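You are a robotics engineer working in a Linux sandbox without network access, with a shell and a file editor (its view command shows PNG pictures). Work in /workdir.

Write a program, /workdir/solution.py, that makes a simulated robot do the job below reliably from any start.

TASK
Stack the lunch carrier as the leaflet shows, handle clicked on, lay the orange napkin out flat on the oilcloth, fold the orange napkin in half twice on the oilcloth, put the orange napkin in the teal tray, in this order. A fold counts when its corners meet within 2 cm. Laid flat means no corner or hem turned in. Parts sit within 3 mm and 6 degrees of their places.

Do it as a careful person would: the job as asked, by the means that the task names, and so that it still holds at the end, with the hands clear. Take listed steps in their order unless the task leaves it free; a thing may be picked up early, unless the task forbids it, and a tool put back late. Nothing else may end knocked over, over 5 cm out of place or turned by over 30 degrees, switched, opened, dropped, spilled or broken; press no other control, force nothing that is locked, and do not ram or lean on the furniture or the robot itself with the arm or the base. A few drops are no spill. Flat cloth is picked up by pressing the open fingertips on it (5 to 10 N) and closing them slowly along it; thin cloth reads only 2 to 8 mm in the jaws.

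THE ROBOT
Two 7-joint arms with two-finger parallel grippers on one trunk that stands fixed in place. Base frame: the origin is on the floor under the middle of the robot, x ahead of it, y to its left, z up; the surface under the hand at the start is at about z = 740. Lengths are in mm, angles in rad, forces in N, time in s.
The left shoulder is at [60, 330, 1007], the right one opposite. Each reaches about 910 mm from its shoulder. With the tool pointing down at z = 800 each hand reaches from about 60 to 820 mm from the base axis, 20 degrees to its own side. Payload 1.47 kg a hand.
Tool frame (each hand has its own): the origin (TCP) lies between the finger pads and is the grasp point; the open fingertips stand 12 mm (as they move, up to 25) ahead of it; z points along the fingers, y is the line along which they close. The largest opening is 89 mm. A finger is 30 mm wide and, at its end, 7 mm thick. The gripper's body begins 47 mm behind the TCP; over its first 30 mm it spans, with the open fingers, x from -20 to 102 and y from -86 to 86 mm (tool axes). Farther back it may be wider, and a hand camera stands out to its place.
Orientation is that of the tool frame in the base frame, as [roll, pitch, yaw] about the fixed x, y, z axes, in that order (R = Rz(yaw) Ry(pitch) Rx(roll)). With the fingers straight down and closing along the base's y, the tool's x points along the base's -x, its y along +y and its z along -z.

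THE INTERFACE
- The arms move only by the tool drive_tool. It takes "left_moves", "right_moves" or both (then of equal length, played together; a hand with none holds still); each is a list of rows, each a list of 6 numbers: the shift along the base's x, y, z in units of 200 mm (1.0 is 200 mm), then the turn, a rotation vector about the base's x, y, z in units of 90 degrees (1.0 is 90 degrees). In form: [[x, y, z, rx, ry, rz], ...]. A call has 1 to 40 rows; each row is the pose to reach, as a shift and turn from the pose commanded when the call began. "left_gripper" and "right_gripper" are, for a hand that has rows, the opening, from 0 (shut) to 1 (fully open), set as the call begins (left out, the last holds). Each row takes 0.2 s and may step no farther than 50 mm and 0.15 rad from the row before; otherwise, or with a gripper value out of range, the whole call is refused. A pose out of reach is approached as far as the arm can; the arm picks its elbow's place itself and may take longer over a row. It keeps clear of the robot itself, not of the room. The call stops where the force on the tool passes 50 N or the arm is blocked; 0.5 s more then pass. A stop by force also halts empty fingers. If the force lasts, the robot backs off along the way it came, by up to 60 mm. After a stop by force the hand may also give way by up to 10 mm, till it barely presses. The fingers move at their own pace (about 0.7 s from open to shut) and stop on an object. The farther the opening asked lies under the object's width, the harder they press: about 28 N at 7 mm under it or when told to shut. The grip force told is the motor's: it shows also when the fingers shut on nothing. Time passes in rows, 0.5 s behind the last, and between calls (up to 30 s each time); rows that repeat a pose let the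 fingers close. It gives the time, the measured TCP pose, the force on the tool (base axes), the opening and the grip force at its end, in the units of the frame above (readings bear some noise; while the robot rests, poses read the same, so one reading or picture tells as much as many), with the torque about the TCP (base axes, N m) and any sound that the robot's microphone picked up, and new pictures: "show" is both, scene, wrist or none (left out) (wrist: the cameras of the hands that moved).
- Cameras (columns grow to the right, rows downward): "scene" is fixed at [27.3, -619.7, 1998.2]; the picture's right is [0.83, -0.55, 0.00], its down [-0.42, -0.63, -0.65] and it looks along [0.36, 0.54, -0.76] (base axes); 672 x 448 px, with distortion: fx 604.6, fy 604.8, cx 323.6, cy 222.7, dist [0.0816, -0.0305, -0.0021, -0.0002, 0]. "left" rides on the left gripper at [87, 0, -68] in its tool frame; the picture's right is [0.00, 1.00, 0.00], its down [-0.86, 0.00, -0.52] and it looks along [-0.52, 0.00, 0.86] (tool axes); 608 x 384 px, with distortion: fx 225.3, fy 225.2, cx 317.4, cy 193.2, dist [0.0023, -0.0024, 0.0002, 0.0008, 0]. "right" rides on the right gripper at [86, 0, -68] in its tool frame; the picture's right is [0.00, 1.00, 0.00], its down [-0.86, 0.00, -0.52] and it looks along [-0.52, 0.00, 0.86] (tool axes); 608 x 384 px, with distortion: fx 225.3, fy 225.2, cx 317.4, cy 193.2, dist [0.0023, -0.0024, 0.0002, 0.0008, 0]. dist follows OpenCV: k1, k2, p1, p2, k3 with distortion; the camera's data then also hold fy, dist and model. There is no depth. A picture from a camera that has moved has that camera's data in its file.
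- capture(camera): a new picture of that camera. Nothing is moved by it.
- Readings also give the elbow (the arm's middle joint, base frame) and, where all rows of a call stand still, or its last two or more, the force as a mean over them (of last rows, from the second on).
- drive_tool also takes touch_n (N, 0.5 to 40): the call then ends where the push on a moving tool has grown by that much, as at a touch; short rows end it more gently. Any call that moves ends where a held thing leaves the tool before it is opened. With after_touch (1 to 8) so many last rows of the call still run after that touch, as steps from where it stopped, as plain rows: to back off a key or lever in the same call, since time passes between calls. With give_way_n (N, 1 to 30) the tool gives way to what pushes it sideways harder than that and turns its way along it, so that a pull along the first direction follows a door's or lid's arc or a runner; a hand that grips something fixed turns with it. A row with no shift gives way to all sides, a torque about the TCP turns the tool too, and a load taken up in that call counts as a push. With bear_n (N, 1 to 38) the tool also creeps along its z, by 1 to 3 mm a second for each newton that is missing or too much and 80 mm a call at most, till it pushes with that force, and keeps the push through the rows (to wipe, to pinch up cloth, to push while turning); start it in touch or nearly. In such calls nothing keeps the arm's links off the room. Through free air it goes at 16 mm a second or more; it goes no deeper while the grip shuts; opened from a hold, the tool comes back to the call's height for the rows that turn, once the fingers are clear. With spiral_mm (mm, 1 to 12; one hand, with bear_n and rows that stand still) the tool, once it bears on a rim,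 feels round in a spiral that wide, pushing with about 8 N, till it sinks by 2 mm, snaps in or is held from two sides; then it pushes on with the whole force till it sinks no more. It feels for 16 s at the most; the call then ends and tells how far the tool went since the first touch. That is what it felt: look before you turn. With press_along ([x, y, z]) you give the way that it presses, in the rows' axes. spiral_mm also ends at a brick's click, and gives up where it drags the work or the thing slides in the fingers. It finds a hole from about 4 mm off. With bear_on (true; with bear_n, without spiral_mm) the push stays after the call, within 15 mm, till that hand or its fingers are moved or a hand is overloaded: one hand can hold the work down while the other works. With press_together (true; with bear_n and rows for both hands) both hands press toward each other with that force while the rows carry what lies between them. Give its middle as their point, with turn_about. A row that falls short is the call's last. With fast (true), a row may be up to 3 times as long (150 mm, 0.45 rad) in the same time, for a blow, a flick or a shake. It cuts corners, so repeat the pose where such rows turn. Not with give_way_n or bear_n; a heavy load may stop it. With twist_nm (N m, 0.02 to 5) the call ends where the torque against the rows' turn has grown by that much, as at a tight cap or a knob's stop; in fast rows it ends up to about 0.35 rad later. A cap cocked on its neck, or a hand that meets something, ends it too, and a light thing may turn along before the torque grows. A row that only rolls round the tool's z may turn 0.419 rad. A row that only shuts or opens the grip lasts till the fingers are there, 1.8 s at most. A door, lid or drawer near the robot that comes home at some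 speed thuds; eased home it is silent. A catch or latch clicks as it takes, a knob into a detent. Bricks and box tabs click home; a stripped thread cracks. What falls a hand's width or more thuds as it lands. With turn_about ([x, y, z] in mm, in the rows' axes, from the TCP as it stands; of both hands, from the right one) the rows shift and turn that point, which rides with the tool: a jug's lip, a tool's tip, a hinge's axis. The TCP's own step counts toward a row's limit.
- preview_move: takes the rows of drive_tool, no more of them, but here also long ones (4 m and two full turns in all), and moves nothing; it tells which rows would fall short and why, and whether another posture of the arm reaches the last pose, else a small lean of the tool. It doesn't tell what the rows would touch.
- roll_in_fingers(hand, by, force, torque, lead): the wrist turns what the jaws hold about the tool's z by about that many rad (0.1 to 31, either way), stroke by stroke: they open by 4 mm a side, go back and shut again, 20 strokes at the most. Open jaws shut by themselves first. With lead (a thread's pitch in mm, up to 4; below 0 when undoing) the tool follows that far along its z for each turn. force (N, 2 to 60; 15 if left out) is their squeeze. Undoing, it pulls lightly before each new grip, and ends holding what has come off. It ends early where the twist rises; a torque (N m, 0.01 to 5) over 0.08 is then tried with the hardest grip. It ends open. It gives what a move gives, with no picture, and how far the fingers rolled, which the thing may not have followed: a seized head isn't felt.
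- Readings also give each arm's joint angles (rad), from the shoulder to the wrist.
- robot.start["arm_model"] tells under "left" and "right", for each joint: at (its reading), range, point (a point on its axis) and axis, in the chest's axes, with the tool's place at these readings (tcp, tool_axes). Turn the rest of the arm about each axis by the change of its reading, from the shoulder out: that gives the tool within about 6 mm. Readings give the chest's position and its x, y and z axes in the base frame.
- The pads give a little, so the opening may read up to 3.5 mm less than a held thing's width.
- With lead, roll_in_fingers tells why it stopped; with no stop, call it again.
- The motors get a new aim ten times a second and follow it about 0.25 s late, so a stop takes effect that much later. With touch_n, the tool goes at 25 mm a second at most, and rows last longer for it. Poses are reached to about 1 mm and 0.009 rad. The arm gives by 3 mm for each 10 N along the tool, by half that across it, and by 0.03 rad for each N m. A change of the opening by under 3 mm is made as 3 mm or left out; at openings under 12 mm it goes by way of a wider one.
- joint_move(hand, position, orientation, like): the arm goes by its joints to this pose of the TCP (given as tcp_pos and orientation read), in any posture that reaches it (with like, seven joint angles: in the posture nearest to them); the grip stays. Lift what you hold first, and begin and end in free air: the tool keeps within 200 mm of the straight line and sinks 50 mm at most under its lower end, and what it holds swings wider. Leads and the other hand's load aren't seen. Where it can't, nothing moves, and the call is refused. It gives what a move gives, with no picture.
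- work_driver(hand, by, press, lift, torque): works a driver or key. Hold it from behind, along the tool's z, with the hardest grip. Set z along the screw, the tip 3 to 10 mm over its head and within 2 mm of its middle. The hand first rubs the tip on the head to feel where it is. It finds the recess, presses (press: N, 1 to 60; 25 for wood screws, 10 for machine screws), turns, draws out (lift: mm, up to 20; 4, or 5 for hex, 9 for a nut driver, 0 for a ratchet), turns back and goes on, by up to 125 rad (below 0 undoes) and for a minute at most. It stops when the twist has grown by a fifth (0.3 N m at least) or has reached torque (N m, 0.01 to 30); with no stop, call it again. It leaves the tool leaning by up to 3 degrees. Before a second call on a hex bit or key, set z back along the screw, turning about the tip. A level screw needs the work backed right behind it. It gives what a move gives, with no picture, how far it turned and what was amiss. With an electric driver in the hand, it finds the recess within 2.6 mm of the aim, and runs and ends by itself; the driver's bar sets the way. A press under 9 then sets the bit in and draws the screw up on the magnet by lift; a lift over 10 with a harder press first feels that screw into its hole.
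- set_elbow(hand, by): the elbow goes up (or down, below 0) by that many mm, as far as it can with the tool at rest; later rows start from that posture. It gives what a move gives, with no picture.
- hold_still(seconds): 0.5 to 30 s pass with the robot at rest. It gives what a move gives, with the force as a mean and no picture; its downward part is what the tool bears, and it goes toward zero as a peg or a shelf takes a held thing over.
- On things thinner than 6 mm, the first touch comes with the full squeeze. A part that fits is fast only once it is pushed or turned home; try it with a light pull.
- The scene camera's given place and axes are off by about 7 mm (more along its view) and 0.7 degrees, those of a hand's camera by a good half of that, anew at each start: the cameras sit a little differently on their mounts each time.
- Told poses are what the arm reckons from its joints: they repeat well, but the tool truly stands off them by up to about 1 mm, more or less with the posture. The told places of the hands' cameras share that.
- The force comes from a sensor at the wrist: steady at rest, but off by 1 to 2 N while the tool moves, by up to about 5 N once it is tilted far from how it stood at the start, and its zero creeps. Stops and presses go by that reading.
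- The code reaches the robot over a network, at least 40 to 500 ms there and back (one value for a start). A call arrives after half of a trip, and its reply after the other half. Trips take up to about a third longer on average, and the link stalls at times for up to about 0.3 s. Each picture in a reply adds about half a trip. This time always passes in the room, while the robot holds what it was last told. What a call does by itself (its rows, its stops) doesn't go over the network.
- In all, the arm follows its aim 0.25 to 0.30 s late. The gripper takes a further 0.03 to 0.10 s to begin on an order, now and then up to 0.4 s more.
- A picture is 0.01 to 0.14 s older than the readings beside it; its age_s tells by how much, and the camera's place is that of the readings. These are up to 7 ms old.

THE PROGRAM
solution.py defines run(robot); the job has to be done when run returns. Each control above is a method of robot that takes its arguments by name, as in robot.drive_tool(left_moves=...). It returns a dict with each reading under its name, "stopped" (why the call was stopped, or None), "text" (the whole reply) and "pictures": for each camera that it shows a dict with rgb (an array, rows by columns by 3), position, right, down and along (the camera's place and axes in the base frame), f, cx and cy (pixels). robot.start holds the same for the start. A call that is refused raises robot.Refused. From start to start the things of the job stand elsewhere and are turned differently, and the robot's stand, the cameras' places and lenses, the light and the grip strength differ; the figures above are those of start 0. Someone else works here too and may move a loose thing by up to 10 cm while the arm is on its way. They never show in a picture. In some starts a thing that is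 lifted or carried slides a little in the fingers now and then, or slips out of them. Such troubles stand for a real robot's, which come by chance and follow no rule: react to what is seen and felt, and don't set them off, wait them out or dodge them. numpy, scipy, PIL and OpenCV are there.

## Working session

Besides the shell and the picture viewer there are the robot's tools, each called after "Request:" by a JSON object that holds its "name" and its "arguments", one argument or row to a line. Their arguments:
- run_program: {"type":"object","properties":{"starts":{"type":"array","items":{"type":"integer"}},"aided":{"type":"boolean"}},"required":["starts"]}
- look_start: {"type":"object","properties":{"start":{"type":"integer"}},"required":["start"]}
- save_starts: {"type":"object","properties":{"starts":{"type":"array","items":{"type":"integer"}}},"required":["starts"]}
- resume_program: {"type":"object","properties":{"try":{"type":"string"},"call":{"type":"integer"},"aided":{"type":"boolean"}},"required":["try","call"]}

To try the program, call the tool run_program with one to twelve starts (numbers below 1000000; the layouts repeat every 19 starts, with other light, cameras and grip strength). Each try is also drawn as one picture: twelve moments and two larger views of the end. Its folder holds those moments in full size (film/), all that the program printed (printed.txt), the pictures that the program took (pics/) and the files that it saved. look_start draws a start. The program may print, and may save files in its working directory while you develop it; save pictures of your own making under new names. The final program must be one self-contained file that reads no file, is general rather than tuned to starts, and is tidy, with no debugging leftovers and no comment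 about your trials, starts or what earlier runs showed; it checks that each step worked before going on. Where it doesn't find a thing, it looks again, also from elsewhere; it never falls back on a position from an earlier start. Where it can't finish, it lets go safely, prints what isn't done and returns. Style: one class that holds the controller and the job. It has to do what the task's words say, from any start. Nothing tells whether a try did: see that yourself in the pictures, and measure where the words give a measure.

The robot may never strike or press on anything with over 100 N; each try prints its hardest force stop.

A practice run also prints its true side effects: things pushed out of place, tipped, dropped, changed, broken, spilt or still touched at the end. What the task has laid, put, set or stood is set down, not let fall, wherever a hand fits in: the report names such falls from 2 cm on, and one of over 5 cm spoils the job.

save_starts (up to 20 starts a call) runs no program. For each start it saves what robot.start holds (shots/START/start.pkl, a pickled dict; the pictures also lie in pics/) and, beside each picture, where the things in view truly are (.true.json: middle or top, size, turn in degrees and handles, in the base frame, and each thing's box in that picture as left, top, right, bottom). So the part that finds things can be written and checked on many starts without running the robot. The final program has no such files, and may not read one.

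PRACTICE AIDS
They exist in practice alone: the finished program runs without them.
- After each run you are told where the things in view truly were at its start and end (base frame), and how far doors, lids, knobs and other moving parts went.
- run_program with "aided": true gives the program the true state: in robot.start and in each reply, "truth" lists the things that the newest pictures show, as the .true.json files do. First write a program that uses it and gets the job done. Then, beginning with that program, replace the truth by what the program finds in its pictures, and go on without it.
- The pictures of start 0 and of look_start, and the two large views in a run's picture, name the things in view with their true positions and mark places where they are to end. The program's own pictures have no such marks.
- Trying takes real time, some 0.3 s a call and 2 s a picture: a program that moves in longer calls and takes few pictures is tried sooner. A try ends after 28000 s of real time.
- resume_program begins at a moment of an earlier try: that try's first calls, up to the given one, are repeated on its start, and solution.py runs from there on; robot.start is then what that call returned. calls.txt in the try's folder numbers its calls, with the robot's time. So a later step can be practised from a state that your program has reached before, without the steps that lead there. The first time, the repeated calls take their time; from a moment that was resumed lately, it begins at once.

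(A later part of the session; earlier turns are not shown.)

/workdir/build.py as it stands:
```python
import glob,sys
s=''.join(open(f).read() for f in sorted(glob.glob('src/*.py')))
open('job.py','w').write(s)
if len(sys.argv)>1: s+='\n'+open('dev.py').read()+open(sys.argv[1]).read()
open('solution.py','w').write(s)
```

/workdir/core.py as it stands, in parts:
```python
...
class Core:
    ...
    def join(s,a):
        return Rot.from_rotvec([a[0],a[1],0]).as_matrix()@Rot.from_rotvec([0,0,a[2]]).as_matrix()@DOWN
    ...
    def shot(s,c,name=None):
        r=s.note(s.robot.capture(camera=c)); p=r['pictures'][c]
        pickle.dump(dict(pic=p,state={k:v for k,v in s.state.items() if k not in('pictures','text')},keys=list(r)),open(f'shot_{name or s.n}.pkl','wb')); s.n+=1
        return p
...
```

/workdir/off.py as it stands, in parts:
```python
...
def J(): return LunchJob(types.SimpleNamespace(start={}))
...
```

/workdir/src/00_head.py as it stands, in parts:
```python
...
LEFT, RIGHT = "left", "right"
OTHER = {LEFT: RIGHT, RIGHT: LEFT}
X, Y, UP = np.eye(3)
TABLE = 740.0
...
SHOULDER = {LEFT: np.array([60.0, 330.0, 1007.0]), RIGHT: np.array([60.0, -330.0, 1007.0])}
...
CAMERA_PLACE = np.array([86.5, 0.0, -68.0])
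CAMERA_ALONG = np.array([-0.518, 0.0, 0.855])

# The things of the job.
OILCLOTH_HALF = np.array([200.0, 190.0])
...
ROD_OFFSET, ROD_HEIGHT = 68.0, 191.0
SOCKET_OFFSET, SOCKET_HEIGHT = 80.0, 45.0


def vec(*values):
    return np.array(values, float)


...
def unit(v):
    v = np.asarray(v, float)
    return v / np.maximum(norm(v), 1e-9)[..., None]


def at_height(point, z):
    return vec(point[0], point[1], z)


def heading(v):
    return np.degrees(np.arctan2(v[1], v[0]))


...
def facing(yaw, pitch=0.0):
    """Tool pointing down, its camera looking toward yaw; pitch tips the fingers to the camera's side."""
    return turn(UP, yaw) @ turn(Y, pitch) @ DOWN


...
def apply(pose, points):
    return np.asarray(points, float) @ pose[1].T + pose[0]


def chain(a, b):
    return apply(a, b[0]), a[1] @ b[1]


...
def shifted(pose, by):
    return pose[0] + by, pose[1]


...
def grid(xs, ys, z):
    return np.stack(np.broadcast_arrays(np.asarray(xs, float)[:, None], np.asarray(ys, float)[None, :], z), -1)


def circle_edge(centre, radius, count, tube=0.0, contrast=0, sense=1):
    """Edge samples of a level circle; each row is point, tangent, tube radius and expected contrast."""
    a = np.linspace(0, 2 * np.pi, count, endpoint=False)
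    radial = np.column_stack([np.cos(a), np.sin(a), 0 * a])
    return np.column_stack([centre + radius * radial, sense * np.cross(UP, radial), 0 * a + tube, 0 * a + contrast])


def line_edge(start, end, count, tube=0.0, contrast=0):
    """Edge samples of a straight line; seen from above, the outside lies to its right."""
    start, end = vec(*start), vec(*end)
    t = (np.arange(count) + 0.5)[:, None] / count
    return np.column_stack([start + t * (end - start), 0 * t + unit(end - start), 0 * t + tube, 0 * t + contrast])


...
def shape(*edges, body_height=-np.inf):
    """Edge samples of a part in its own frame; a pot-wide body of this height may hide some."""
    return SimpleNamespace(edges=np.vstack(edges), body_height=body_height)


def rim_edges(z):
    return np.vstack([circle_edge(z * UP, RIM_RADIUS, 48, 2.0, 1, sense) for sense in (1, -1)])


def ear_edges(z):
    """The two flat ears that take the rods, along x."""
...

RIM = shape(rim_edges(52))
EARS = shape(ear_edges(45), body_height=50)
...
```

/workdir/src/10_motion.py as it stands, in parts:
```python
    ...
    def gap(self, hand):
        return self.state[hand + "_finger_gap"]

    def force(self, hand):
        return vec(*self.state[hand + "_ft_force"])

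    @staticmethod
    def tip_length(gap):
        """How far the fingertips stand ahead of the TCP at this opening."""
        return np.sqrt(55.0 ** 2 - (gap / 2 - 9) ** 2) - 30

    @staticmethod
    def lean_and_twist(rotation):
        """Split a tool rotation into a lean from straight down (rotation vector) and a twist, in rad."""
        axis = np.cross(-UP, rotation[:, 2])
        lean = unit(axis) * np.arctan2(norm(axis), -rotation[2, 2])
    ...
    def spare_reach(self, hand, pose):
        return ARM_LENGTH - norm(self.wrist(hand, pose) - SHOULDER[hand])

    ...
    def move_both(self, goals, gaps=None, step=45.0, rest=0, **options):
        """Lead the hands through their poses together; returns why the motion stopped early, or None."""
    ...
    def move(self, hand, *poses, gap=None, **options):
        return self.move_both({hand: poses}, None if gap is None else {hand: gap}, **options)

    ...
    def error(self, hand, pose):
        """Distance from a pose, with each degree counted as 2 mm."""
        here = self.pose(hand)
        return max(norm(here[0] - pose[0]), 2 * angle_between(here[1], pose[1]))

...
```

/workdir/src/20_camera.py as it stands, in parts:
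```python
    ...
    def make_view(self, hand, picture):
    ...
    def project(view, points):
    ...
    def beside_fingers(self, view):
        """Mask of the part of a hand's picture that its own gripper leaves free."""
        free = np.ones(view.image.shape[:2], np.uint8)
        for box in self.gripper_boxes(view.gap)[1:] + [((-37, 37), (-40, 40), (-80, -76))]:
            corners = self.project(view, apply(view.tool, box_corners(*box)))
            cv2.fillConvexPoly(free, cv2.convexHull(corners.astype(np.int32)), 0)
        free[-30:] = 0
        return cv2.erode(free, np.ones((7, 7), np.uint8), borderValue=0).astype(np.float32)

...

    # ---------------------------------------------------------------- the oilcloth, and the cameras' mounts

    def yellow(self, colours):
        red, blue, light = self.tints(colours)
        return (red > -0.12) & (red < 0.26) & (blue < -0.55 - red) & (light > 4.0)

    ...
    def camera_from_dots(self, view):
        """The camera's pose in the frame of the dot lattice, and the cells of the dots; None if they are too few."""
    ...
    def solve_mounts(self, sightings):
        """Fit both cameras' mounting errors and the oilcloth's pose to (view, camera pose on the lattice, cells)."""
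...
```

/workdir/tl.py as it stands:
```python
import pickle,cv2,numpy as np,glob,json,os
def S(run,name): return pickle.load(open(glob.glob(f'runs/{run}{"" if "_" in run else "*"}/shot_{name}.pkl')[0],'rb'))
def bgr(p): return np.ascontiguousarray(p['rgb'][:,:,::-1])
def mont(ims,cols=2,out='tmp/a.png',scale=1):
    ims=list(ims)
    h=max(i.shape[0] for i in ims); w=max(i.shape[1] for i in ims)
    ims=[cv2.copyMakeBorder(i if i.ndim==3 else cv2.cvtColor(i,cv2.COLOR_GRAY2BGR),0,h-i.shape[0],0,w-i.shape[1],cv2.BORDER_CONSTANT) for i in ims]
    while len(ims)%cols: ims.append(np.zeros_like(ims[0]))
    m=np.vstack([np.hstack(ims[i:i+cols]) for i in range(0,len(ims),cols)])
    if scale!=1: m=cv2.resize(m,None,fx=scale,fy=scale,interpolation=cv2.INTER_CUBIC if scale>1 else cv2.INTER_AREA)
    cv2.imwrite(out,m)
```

View /workdir/tmp/a.png

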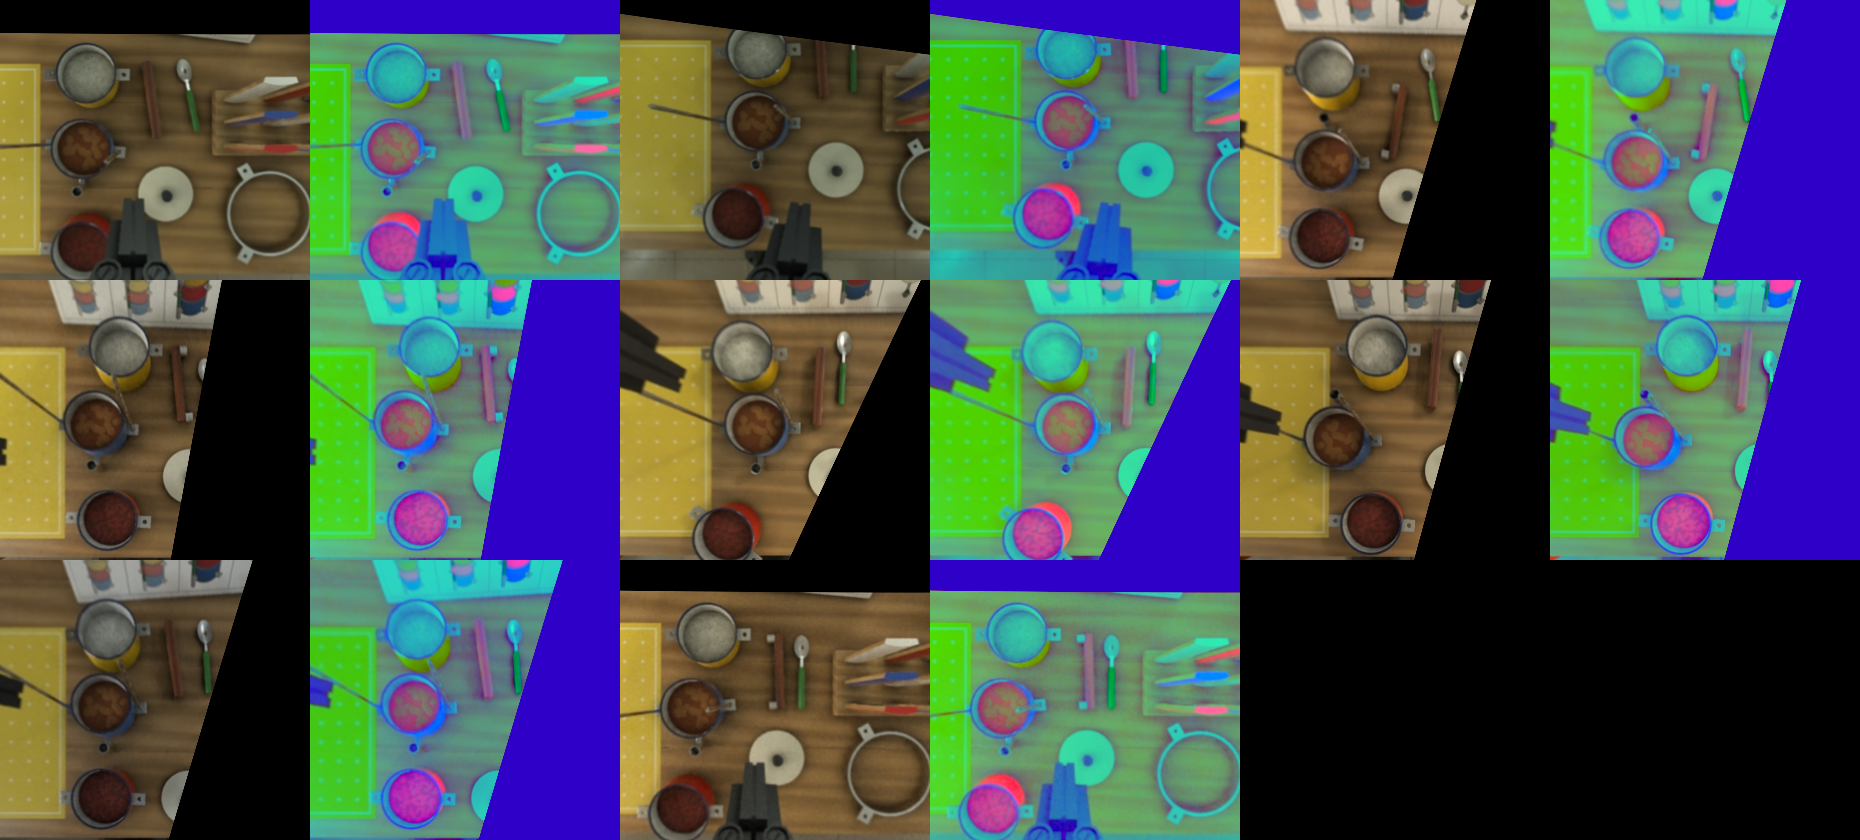

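```bash
cd /workdir && python - <<'E'
p='src/00_head.py'; s=open(p).read()
s=s[:s.index('RIM = shape(')]+'''def disc_edges(foot):
    """The lid's outline and the top of its knob."""
    return np.vstack([circle_edge((foot + 5) * UP, 55.0, 48, 1.0), circle_edge((foot + 27) * UP, 8.0, 12, 2.0, 1)])


def bar_edges():
    """The handle's wooden bar, along x; its caps end at z = 0."""
    ring = [(-75, -7), (75, -7), (75, 7), (-75, 7)]
    return np.vstack([line_edge((*a, 28), (*b, 28), 24 if a[1] == b[1] else 5, 2.0)
                      for a, b in zip(ring, ring[1:] + ring[:1])])


RIM = shape(rim_edges(52))
EARS = shape(ear_edges(45), body_height=50)
POT = shape(RIM.edges, EARS.edges, *[circle_edge(vec(x, 0, 45), 4.3, 8) for x in (ROD_OFFSET, -ROD_OFFSET)],
            body_height=50)
DISC = shape(disc_edges(0))
ON_TABLE = (20, 20, 1, 0.1, 0.1, 10)


class LunchJob:
    """The two-arm controller and the job it does."""

    def __init__(self, robot):
        self.robot = robot
        self.state = dict(robot.start)
        self.mount = {LEFT: np.zeros(6), RIGHT: np.zeros(6)}
        self.oilcloth = None
        self.parts = {}
        self.stack = [CARRIER]
        self.held = {LEFT: None, RIGHT: None}

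'''
s=s.replace('''SOCKET_OFFSET, SOCKET_HEIGHT = 80.0, 45.0
''','''SOCKET_OFFSET, SOCKET_HEIGHT = 80.0, 45.0
TIER = 52.0
CARRIER, RED, YELLOW, LID, HANDLE, SPOON = "carrier", "red pot", "yellow pot", "lid", "handle", "spoon"
''').replace('''CAMERA_ALONG = np.array([-0.518, 0.0, 0.855])
''','''CAMERA_ALONG = np.array([-0.518, 0.0, 0.855])
SAFE_HEIGHT = 1005.0
''')
open(p,'w').write(s)

p='src/10_motion.py'; s=open(p).read()
s+='''    def within_reach(self, hand, pose):
        """The pose, drawn toward the shoulder as far as the arm needs."""
        inward = unit(at_height(SHOULDER[hand] - pose[0], 0))
        for _ in range(60):
            if self.spare_reach(hand, pose) > 6:
                break
            pose = shifted(pose, 4 * inward)
        return pose

    def column(self, hand, pose, height):
        """Poses that rise from a pose to a height, as steeply as the arm's reach allows."""
        levels = np.linspace(pose[0][2], height, int(max(height - pose[0][2], 0) / 43) + 2)[1:]
        return [self.within_reach(hand, (at_height(pose[0], z), pose[1])) for z in levels if z > pose[0][2] + 1]

    def go(self, hand, *poses, **options):
        """Move through free air; anything that stops the arm is an error."""
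        stopped = self.move(hand, *poses, **options)
        if stopped:
            raise RuntimeError(f"the {hand} arm was stopped: {stopped}")

    def travel(self, hand, pose, height=SAFE_HEIGHT, **options):
        """Go to a pose by way of a height that clears everything on the table."""
        self.go(hand, *self.column(hand, self.pose(hand), height), *self.column(hand, pose, height)[::-1], pose,
                rest=2, **options)
        if self.error(hand, pose) > 8:
            self.rearrange(hand, pose)

    def rearrange(self, hand, pose):
        """Let the arm take another posture for a pose in free air that it fell short of."""
        try:
            self.state.update(self.robot.joint_move(
                hand=hand, position=pose[0].tolist(), orientation=Rotation.from_matrix(pose[1]).as_euler("xyz").tolist()))
        except self.robot.Refused as reason:
            raise RuntimeError(f"the {hand} arm can't reach its goal: {reason}") from None

    def park(self, hand):
        side = np.sign(SHOULDER[hand][1])
        self.travel(hand, (vec(420, 480 * side, SAFE_HEIGHT + 20), facing(180)))

'''
open(p,'w').write(s)

p='src/20_camera.py'; s=open(p).read()
s=s.replace('''    @staticmethod
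    def camera_at(place, rotation):
        """Tool pose that puts the hand's camera at a place."""
        return place - rotation @ CAMERA_PLACE, rotation

    def camera_on(self, target, distance, rotation):
        """Tool pose from which the hand's camera looks at a target."""
        return self.camera_at(target - distance * rotation @ CAMERA_ALONG, rotation)
''','''    def lookout(self, hand, target, height, rotation):
        """Tool pose at a height from which the hand's camera looks at a target, as nearly as the arm can."""
        eye, along = rotation @ CAMERA_PLACE, rotation @ CAMERA_ALONG
        return self.within_reach(hand, (target + along * (height + eye[2] - target[2]) / along[2] - eye, rotation))

    def look_at(self, hand, target, height, rotation, **options):
        self.travel(hand, self.lookout(hand, target, height, rotation), **options)
        return self.look(hand)
''')
s=s.replace('''        free[-30:] = 0
''','''        if self.held[view.hand]:
            hull = apply(chain(view.tool, self.held[view.hand].pose), self.held[view.hand].hull)
            view.beside_load = cv2.fillConvexPoly(free.copy(), cv2.convexHull(self.project(view, hull).astype(np.int32)), 0)
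        free[-30:] = 0
''') if 0 else s
s+='''    def calibrate(self):
        """Find the oilcloth and learn from its dots how the cameras sit on the hands."""
        self.move_both({hand: [(at_height(self.pose(hand)[0], SAFE_HEIGHT + 30), facing(180))] for hand in OTHER},
                       {hand: 0 for hand in OTHER})
        for target in (vec(540, 300, TABLE), vec(540, 100, TABLE), vec(540, 520, TABLE)):
            spots, colours, seen = self.top_view(self.look_at(LEFT, target, 1060, facing(180, 20)), TABLE)
            cloth = self.blobs(self.yellow(colours) & seen, 10000)
            if cloth:
                break
        else:
            raise RuntimeError("the oilcloth wasn't found")
        middle, sightings = spots[cloth[0]].mean(0), []
        for hand, offset, turns in ((LEFT, vec(-20, 20, 0), (-150, -70, -250, -110, -200)),
                                    (RIGHT, vec(-60, -90, 0), (120, 190, 260, 150, 230))):
            for yaw in turns:
                view = self.look_at(hand, middle + offset, SAFE_HEIGHT, facing(yaw, 10 if abs(yaw) < 140 else 20))
                seen = self.camera_from_dots(view)
                if seen:
                    sightings.append((view, *seen))
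                if sum(sighting[0].hand == hand for sighting in sightings) == 3:
                    break
            if hand == LEFT:
                self.park(hand)
        if {sighting[0].hand for sighting in sightings} != {LEFT, RIGHT}:
            raise RuntimeError("the oilcloth's dots couldn't be made out")
        self.solve_mounts(sightings)

'''
s=s.replace('''    # ---------------------------------------------------------------- the oilcloth, and''','''    def top_view(self, view, z):
        """A level over the table as a grid of spots 2 mm apart, their colours and which of them are in view."""
        spots = grid(np.arange(280, 900, 2), np.arange(-460, 800, 2), z)
        return (spots, *self.colours(view, spots))

    @staticmethod
    def blobs(mask, least):
        """The connected patches of a mask with at least so many cells, the largest first."""
        labels = ndimage.label(ndimage.binary_opening(mask))[0]
        sizes = np.bincount(labels.ravel())
        return [labels == k for k in np.argsort(-sizes) if k and sizes[k] >= least]

    # ---------------------------------------------------------------- the oilcloth, and''')
open(p,'w').write(s)
E
cat > dev.py <<'E'

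# ======================================================== development hooks
import pickle, time, traceback
np.set_printoptions(precision=1, suppress=True, linewidth=170)
class Dev(LunchJob):
    count = 0
    def __init__(self, robot):
        super().__init__(robot); self.logf = open('log.txt', 'w'); self.T = {}; self.calls = 0; self.tag = ''
        self.note_truth(robot.start)
    def note_truth(self, r):
        self.T.update({t['name']: t for t in r.get('truth') or []})
    def log(self, *a):
        print(f"[{self.state['time_s']:.0f}]", *a, file=self.logf, flush=True)
    def memory(self):
        return {k: v for k, v in vars(self).items() if k not in ('robot', 'state', 'logf')}
    def look(self, hand):
        r = self.robot.capture(camera=hand); self.note_truth(r); pic = r['pictures'][hand]
        who = '/'.join(f.name for f in traceback.extract_stack()[-4:-1])
        pickle.dump(dict(pic=pic, hand=hand, who=who, memory=self.memory(), truth=r.get('truth'), state={k: v for k, v in self.state.items() if k not in ('pictures', 'text', 'truth')}), open(f'shot_{self.count:03d}.pkl', 'wb'))
        self.log(f'LOOK {self.count:03d}', hand, who); self.count += 1
        return self.make_view(hand, pic)
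    def scene(self):
        r = self.robot.capture(camera='scene'); self.note_truth(r); return r
    def drive(self, **a):
        s = super().drive(**a); t = self.state
        who = '/'.join([f.name for f in traceback.extract_stack()[:-1] if f.name not in ('move', 'move_both', 'go', 'drive')][-2:])
        for h in (LEFT, RIGHT):
            if h + '_moves' in a:
                self.log(who, h[0], len(a[h + '_moves']), self.pose(h)[0], 'F', self.force(h), 'gap', self.gap(h), {k: v for k, v in a.items() if not k.endswith(('moves', 'gripper'))} or '', 'STOP ' + s if s else '', 'j', np.array(t[h + '_joint angles']))
        extra = [l for l in t['text'].splitlines() if not l.startswith(('time_s', 'left_', 'right_', 'chest'))]
        if extra: self.log('   text:', ' | '.join(extra)[:300])
        return s
E
cat > exp.py <<'E'
def run(robot):
    j=Dev(robot)
    j.calibrate()
    print('oil',j.oilcloth[0],heading(j.oilcloth[1][:,0]),j.T['oilcloth']['top'],j.state['time_s'])
    j.look_at(RIGHT,vec(560,j.oilcloth[0][1]-370,TABLE),1040,facing(180,20))
    j.look_at(RIGHT,vec(470,j.oilcloth[0][1]-330,TABLE),1040,facing(120,15))
    # photos of the left hand
    j.travel(RIGHT,(vec(480,-60,1040),facing(270,85)))
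    for yaw in (90,180,270):
        j.travel(LEFT,(vec(480,200,1030),facing(yaw)),gap=30)
        j.look(RIGHT)
E
python build.py exp.py
```

```text
(no output)
```

Request:
{"name": "run_program", "arguments": {
  "starts": [0,8,12,15],
  "aided": true
}}

```text
start 0: the program ran to its end; ended at 70 s after 30 calls; force stops 0; side effects: none; picture: runs/008_start0/film.png
truly, at the start (base frame, mm): lunch carrier middle [547.0, 21.0, 835.0], turned -1.0 degrees; red lunch pot middle [388.0, -11.0, 767.0], turned -90.0 degrees; yellow lunch pot middle [702.0, -30.0, 767.0], turned -90.0 degrees; carrier lid middle [474.0, -176.0, 754.0], turned -88.0 degrees; lunch spoon middle [685.0, -219.0, 746.0], turned 101.0 degrees; carrier handle middle [666.0, -143.0, 755.0], turned -5.0 degrees; orange napkin middle [507.0, 633.0, 763.0], its own corners [[549.0, 615.0, 741.0], [503.0, 523.0, 741.0], [532.0, 637.0, 816.0], [439.0, 764.0, 764.0]], 21% lying open; oilcloth top [540.0, 270.0, 740.0], turned -90.0 degrees; lunch tray top [690.0, 590.0, 744.0], turned -90.0 degrees; white stave middle [568.0, -473.0, 814.0], turned -90.0 degrees; blue stave middle [568.0, -395.0, 814.0], turned -90.0 degrees; red stave middle [614.0, -473.0, 814.0], turned -90.0 degrees; white stave middle [614.0, -395.0, 814.0], turned -90.0 degrees; red stave middle [568.0, -317.0, 814.0], turned -90.0 degrees; tension hoop middle [444.0, -384.0, 748.0], turned -60.0 degrees; blue stave middle [614.0, -317.0, 814.0], turned -90.0 degrees
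truly, at the end (base frame, mm): lunch carrier middle [547.0, 21.0, 835.0], turned -1.0 degrees; red lunch pot middle [388.0, -11.0, 767.0], turned -90.0 degrees; yellow lunch pot middle [702.0, -30.0, 767.0], turned -90.0 degrees; lunch spoon middle [685.0, -219.0, 746.0], turned 101.0 degrees; carrier handle middle [666.0, -143.0, 755.0], turned -5.0 degrees; orange napkin middle [507.0, 633.0, 763.0], its own corners [[549.0, 615.0, 741.0], [503.0, 523.0, 741.0], [532.0, 637.0, 816.0], [439.0, 764.0, 764.0]], 21% lying open; oilcloth top [540.0, 270.0, 740.0], turned -90.0 degrees; lunch tray top [690.0, 590.0, 744.0], turned -90.0 degrees; red stave middle [568.0, -317.0, 814.0], turned -90.0 degrees; blue stave middle [614.0, -317.0, 814.0], turned -90.0 degrees; white stave middle [660.0, -317.0, 814.0], turned -90.0 degrees; blue stave middle [568.0, -395.0, 814.0], turned -90.0 degrees; white stave middle [614.0, -395.0, 814.0], turned -90.0 degrees; red stave middle [660.0, -395.0, 814.0], turned -90.0 degrees; tension hoop middle [444.0, -384.0, 748.0], turned -60.0 degrees
oil [540.4 269.9 740. ] -0.3410718008362631 [540.0, 270.0, 740.0] 39.9

start 8: the program ran to its end; ended at 65 s after 30 calls; force stops 0; side effects: none; picture: runs/008_start8/film.png
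truly, at the start (base frame, mm): lunch carrier middle [598.0, -80.0, 835.0], turned -90.0 degrees; red lunch pot middle [438.0, -41.0, 767.0], turned -100.0 degrees; yellow lunch pot middle [746.0, -82.0, 767.0], turned -87.0 degrees; carrier lid middle [520.0, -232.0, 754.0], turned -90.0 degrees; lunch spoon middle [756.0, -267.0, 746.0], turned 91.0 degrees; carrier handle middle [741.0, -201.0, 755.0], turned 4.0 degrees; orange napkin middle [519.0, 525.0, 762.0], its own corners [[570.0, 533.0, 740.0], [561.0, 433.0, 741.0], [574.0, 520.0, 788.0], [448.0, 609.0, 754.0]], 18% lying open; oilcloth top [590.0, 220.0, 740.0], turned -90.0 degrees; lunch tray top [740.0, 540.0, 744.0], turned -90.0 degrees; white stave middle [618.0, -523.0, 814.0], turned -90.0 degrees; blue stave middle [618.0, -445.0, 814.0], turned -90.0 degrees; tension hoop middle [494.0, -433.0, 748.0], turned -60.0 degrees; red stave middle [618.0, -367.0, 814.0], turned -90.0 degrees; red stave middle [664.0, -523.0, 814.0], turned -90.0 degrees; white stave middle [664.0, -445.0, 814.0], turned -90.0 degrees; blue stave middle [664.0, -367.0, 814.0], turned -90.0 degrees
truly, at the end (base frame, mm): lunch carrier middle [598.0, -80.0, 835.0], turned -90.0 degrees; red lunch pot middle [438.0, -41.0, 767.0], turned -100.0 degrees; yellow lunch pot middle [746.0, -82.0, 767.0], turned -87.0 degrees; carrier lid middle [520.0, -232.0, 754.0], turned -90.0 degrees; lunch spoon middle [756.0, -267.0, 746.0], turned 91.0 degrees; carrier handle middle [741.0, -201.0, 755.0], turned 4.0 degrees; orange napkin middle [519.0, 525.0, 762.0], its own corners [[570.0, 533.0, 740.0], [561.0, 433.0, 741.0], [574.0, 520.0, 788.0], [448.0, 609.0, 754.0]], 18% lying open; oilcloth top [590.0, 220.0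, 740.0], turned -90.0 degrees; lunch tray top [740.0, 540.0, 744.0], turned -90.0 degrees; red stave middle [618.0, -367.0, 814.0], turned -90.0 degrees; blue stave middle [664.0, -367.0, 814.0], turned -90.0 degrees; white stave middle [710.0, -367.0, 814.0], turned -90.0 degrees
oil [590.1 219.8 740. ] -0.392446889321206 [590.0, 220.0, 740.0] 37.1

start 12: the program ran to its end; ended at 80 s after 30 calls; force stops 0; side effects: none; picture: runs/008_start12/film.png
truly, at the start (base frame, mm): lunch carrier middle [551.0, 23.0, 835.0], turned 91.0 degrees; red lunch pot middle [391.0, 30.0, 767.0], turned -99.0 degrees; yellow lunch pot middle [702.0, 20.0, 767.0], turned -90.0 degrees; carrier lid middle [470.0, -132.0, 754.0], turned -90.0 degrees; lunch spoon middle [699.0, -185.0, 746.0], turned 99.0 degrees; carrier handle middle [621.0, -107.0, 749.0], turned -9.0 degrees; orange napkin middle [457.0, 603.0, 759.0], its own corners [[503.0, 614.0, 741.0], [500.0, 485.0, 741.0], [505.0, 627.0, 769.0], [373.0, 722.0, 754.0]], 21% lying open; oilcloth top [540.0, 320.0, 740.0], turned -90.0 degrees; lunch tray top [690.0, 640.0, 744.0], turned -90.0 degrees; red stave middle [568.0, -267.0, 814.0], turned -90.0 degrees; blue stave middle [614.0, -267.0, 814.0], turned -90.0 degrees; white stave middle [660.0, -267.0, 814.0], turned -90.0 degrees
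truly, at the end (base frame, mm): lunch carrier middle [551.0, 23.0, 835.0], turned 91.0 degrees; red lunch pot middle [391.0, 30.0, 767.0], turned -99.0 degrees; yellow lunch pot middle [702.0, 20.0, 767.0], turned -90.0 degrees; carrier lid middle [470.0, -132.0, 754.0], turned -90.0 degrees; lunch spoon middle [699.0, -185.0, 746.0], turned 99.0 degrees; carrier handle middle [621.0, -107.0, 749.0], turned -9.0 degrees; orange napkin middle [457.0, 603.0, 759.0], its own corners [[503.0, 614.0, 741.0], [500.0, 485.0, 741.0], [505.0, 627.0, 769.0], [373.0, 722.0, 754.0]], 21% lying open; oilcloth top [540.0, 320.0, 740.0], turned -90.0 degrees; lunch tray top [690.0, 640.0, 744.0], turned -90.0 degrees; red stave middle [568.0, -267.0, 814.0], turned -90.0 degrees; blue stave middle [614.0, -267.0, 814.0], turned -90.0 degrees; white stave middle [660.0, -267.0, 814.0], turned -90.0 degrees; blue stave middle [568.0, -345.0, 814.0], turned -90.0 degrees; white stave middle [614.0, -345.0, 814.0], turned -90.0 degrees; red stave middle [660.0, -345.0, 814.0], turned -90.0 degrees; tension hoop middle [444.0, -334.0, 748.0], turned -60.0 degrees
oil [539.9 319.2 740. ] -0.14399268208381 [540.0, 320.0, 740.0] 45.5

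start 15: the program ran to its end; ended at 68 s after 30 calls; force stops 0; side effects: none; picture: runs/008_start15/film.png
truly, at the start (base frame, mm): lunch carrier middle [548.0, -80.0, 835.0], turned -90.0 degrees; red lunch pot middle [359.0, -23.0, 767.0], turned -129.0 degrees; yellow lunch pot middle [696.0, -57.0, 767.0], turned -90.0 degrees; carrier lid middle [470.0, -232.0, 754.0], turned -90.0 degrees; lunch spoon middle [692.0, -247.0, 746.0], turned 87.0 degrees; carrier handle middle [646.0, -196.0, 755.0], turned -3.0 degrees; orange napkin middle [480.0, 498.0, 765.0], its own corners [[514.0, 492.0, 740.0], [482.0, 388.0, 741.0], [532.0, 479.0, 745.0], [383.0, 576.0, 756.0]], 18% lying open; oilcloth top [540.0, 220.0, 740.0], turned -90.0 degrees; lunch tray top [690.0, 540.0, 744.0], turned -90.0 degrees; red stave middle [568.0, -367.0, 814.0], turned -90.0 degrees; blue stave middle [614.0, -367.0, 814.0], turned -90.0 degrees; white stave middle [660.0, -367.0, 814.0], turned -90.0 degrees; leaflet middle [906.0, -213.0, 873.0], turned -89.0 degrees; blue stave middle [568.0, -445.0, 814.0], turned -90.0 degrees; white stave middle [614.0, -445.0, 814.0], turned -90.0 degrees
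truly, at the end (base frame, mm): lunch carrier middle [548.0, -80.0, 835.0], turned -90.0 degrees; red lunch pot middle [359.0, -23.0, 767.0], turned -129.0 degrees; yellow lunch pot middle [696.0, -57.0, 767.0], turned -90.0 degrees; carrier lid middle [470.0, -232.0, 754.0], turned -90.0 degrees; lunch spoon middle [692.0, -247.0, 746.0], turned 87.0 degrees; carrier handle middle [646.0, -196.0, 755.0], turned -3.0 degrees; orange napkin middle [480.0, 498.0, 765.0], its own corners [[514.0, 492.0, 740.0], [482.0, 388.0, 741.0], [532.0, 479.0, 745.0], [383.0, 576.0, 756.0]], 18% lying open; oilcloth top [540.0, 220.0, 740.0], turned -90.0 degrees; lunch tray top [690.0, 540.0, 744.0], turned -90.0 degrees; red stave middle [568.0, -367.0, 814.0], turned -90.0 degrees; blue stave middle [614.0, -367.0, 814.0], turned -90.0 degrees; white stave middle [660.0, -367.0, 814.0], turned -90.0 degrees
oil [539.8 220.  740. ] -0.3771290777508011 [540.0, 220.0, 740.0] 38.6
```

```bash
cd /workdir && cut -c1-190 runs/008_start12/log.txt; cat >> off.py <<'E'
def L(run,n):
    s=pickle.load(open(glob.glob(f'runs/{run}{"" if "_" in run else "*"}/shot_{n:03d}.pkl')[0],'rb')); j=J(); vars(j).update(s['memory']); j.state.update(s['state']); j.shot=s
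    return j,j.make_view(s['hand'],s['pic'])
def film(run,ns,cols=3,scale=1,**k):
    ims=[]
    for n in ns:
        j,v=L(run,n); im=bgr(j.shot['pic']); cv2.putText(im,f"{n} {v.hand[0]} {j.shot['who'][-40:]}",(5,378),0,0.5,(0,0,255),1); ims.append(im)
    mont(ims,cols,scale=scale,**k)
E
python -c "
from off import *
film('008_start12',range(3,12))"
```

```text
[5] run/calibrate l 20 [ 351.8  535.3 1048. ] F [0.3 0.1 0.1] gap 0.0   j [-0.5 -0.4 -0.1  2.2 -0.1  1.3  0.1]
[5] run/calibrate r 20 [ 463.    14.3 1047.5] F [0.  0.2 0.3] gap 0.0   j [ 0.7  0.2  0.1  1.6 -0.   1.4  0.1]
[5]    text: left joints allow a turn about the tool's z of: [4.363, -4.363] | right joints allow a turn about the tool's z of: [2.967, -3.142]
[7] run/calibrate l 5 [ 351.4  534.5 1034.6] F [-0.2  0.4  0.2] gap 0.0   j [-0.4 -0.4 -0.2  2.2 -0.1  1.3 -0.5]
[7] run/calibrate r 5 [ 463.1   14.4 1034.7] F [-0.1  0.3  0.2] gap 0.0   j [0.7 0.2 0.  1.6 0.  1.3 0.7]
[7]    text: left joints allow a turn about the tool's z of: [3.665, -3.84] | right joints allow a turn about the tool's z of: [2.269, -3.84]
[10] look_at/travel l 10 [ 564.1  300.  1060.6] F [-0.3 -0.3 -0.1] gap 0.0   j [-0.1 -0.2  0.2  2.1  0.   0.9  0.1]
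[10]    text: left joints allow a turn about the tool's z of: [3.142, -3.142]
[10] LOOK 000 left run/calibrate/look_at
[13] look_at/travel l 8 [ 557.3  345.4 1004.7] F [ 0.3 -0.1 -0.5] gap 0.0   j [-0.2 -0.1  0.2  2.2 -0.2  0.8  0.7]
[13]    text: left joints allow a turn about the tool's z of: [3.665, -2.443]
[13] LOOK 001 left run/calibrate/look_at
[18] look_at/travel l 16 [ 524.5  396.2 1004.6] F [ 0.8  0.1 -0.7] gap 0.0   j [-0.3  0.   0.2  1.9 -0.2  1.3  1.9]
[18]    text: left joints allow a turn about the tool's z of: [4.887, -1.047]
[18] LOOK 002 left run/calibrate/look_at
[25] look_at/travel l 23 [ 546.1  340.  1004.9] F [-1.1  0.3  0.9] gap 0.0   j [-0.3 -0.   0.2  2.   0.3  1.1 -0.8]
[25]    text: left joints allow a turn about the tool's z of: [2.094, -3.84]
[28] look_at/travel l 8 [ 550.8  325.6 1005.8] F [-1.7 -0.1  1.3] gap 0.0   j [-0.3 -0.   0.2  2.   0.4  1.1 -1.5]
[28]    text: left joints allow a turn about the tool's z of: [1.396, -4.538]
[28] LOOK 003 left run/calibrate/look_at
[32] park/travel l 15 [ 419.8  480.1 1025. ] F [0.3 0.1 0.1] gap 0.0   j [-0.6 -0.3  0.2  2.2  0.1  1.3 -0.4]
[32]    text: left joints allow a turn about the tool's z of: [2.793, -4.538]
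[36] look_at/travel r 12 [ 509.2  146.1 1004.9] F [-0.2  0.5  0.4] gap 0.0   j [ 0.9  0.8 -0.1  0.7 -0.1  1.7  1.9]
[36]    text: right joints allow a turn about the tool's z of: [1.222, -5.061]
[36] LOOK 004 right run/calibrate/look_at
[41] look_at/travel r 14 [ 518.4  230.3 1004.7] F [0.1 0.5 0.4] gap 0.0   j [ 0.9  0.8  0.1  0.9 -0.3  1.2  0.9]
[41]    text: right joints allow a turn about the tool's z of: [2.443, -4.014]
[41] LOOK 005 right run/calibrate/look_at
[46] look_at/travel r 15 [ 508.8  241.7 1005.8] F [-0.6 -0.2  0.1] gap 0.0   j [ 0.6  0.7  0.4  1.  -0.1  1.1 -0.5]
[46]    text: right joints allow a turn about the tool's z of: [3.665, -2.793]
[46] LOOK 006 right run/calibrate/look_at
[51] look_at/travel r 17 [ 579.4  -51.1 1039.7] F [-0.2  0.6  0.1] gap 0.0   j [ 0.5  0.1  0.1  1.8 -0.2  1.   0.7]
[51]    text: right joints allow a turn about the tool's z of: [2.443, -3.665]
[51] LOOK 007 right <module>/run/look_at
[55] look_at/travel r 13 [ 493.2  -50.9 1040. ] F [0.2 0.4 0.2] gap 0.0   j [ 0.6  0.1  0.1  1.7 -0.3  1.4  1.8]
[55]    text: right joints allow a turn about the tool's z of: [1.222, -4.887]
[55] LOOK 008 right <module>/run/look_at
[63] run/travel r 30 [ 481.8  -60.  1039.6] F [-1.3 -2.   0.9] gap 0.0   j [ 0.4 -0.  -0.3  2.3  1.4  1.3 -1.9]
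[63]    text: right joints allow a turn about the tool's z of: [4.887, -1.047]
[65] run/travel r 6 [ 481.   -60.  1040.1] F [-1.5 -2.   1.3] gap 0.0   j [ 0.4  0.1 -0.3  2.3  1.6  1.5 -2.3]
[65]    text: right joints allow a turn about the tool's z of: [5.411, -0.698]
[69] run/travel l 15 [ 479.5  199.1 1029.7] F [0.  0.2 0.3] gap 30.0   j [-0.1 -0.1  0.4  2.   0.1  1.3 -1.3]
[69]    text: left joints allow a turn about the tool's z of: [1.745, -5.236]
[69] LOOK 009 right _run_code/<module>/run
[74] run/travel l 15 [ 480.3  200.8 1029.9] F [0. 0. 0.] gap 30.0   j [-0.2 -0.2  0.5  2.   0.1  1.3  0.2]
[74]    text: left joints allow a turn about the tool's z of: [3.316, -3.665]
[74] LOOK 010 right _run_code/<module>/run
[79] run/travel l 15 [ 480.1  199.9 1030. ] F [0.2 0.  0.1] gap 30.0   j [-0.4 -0.2  0.6  2.   0.1  1.3  1.8]
[79]    text: left joints allow a turn about the tool's z of: [4.887, -2.094]
[79] LOOK 011 right _run_code/<module>/run
```

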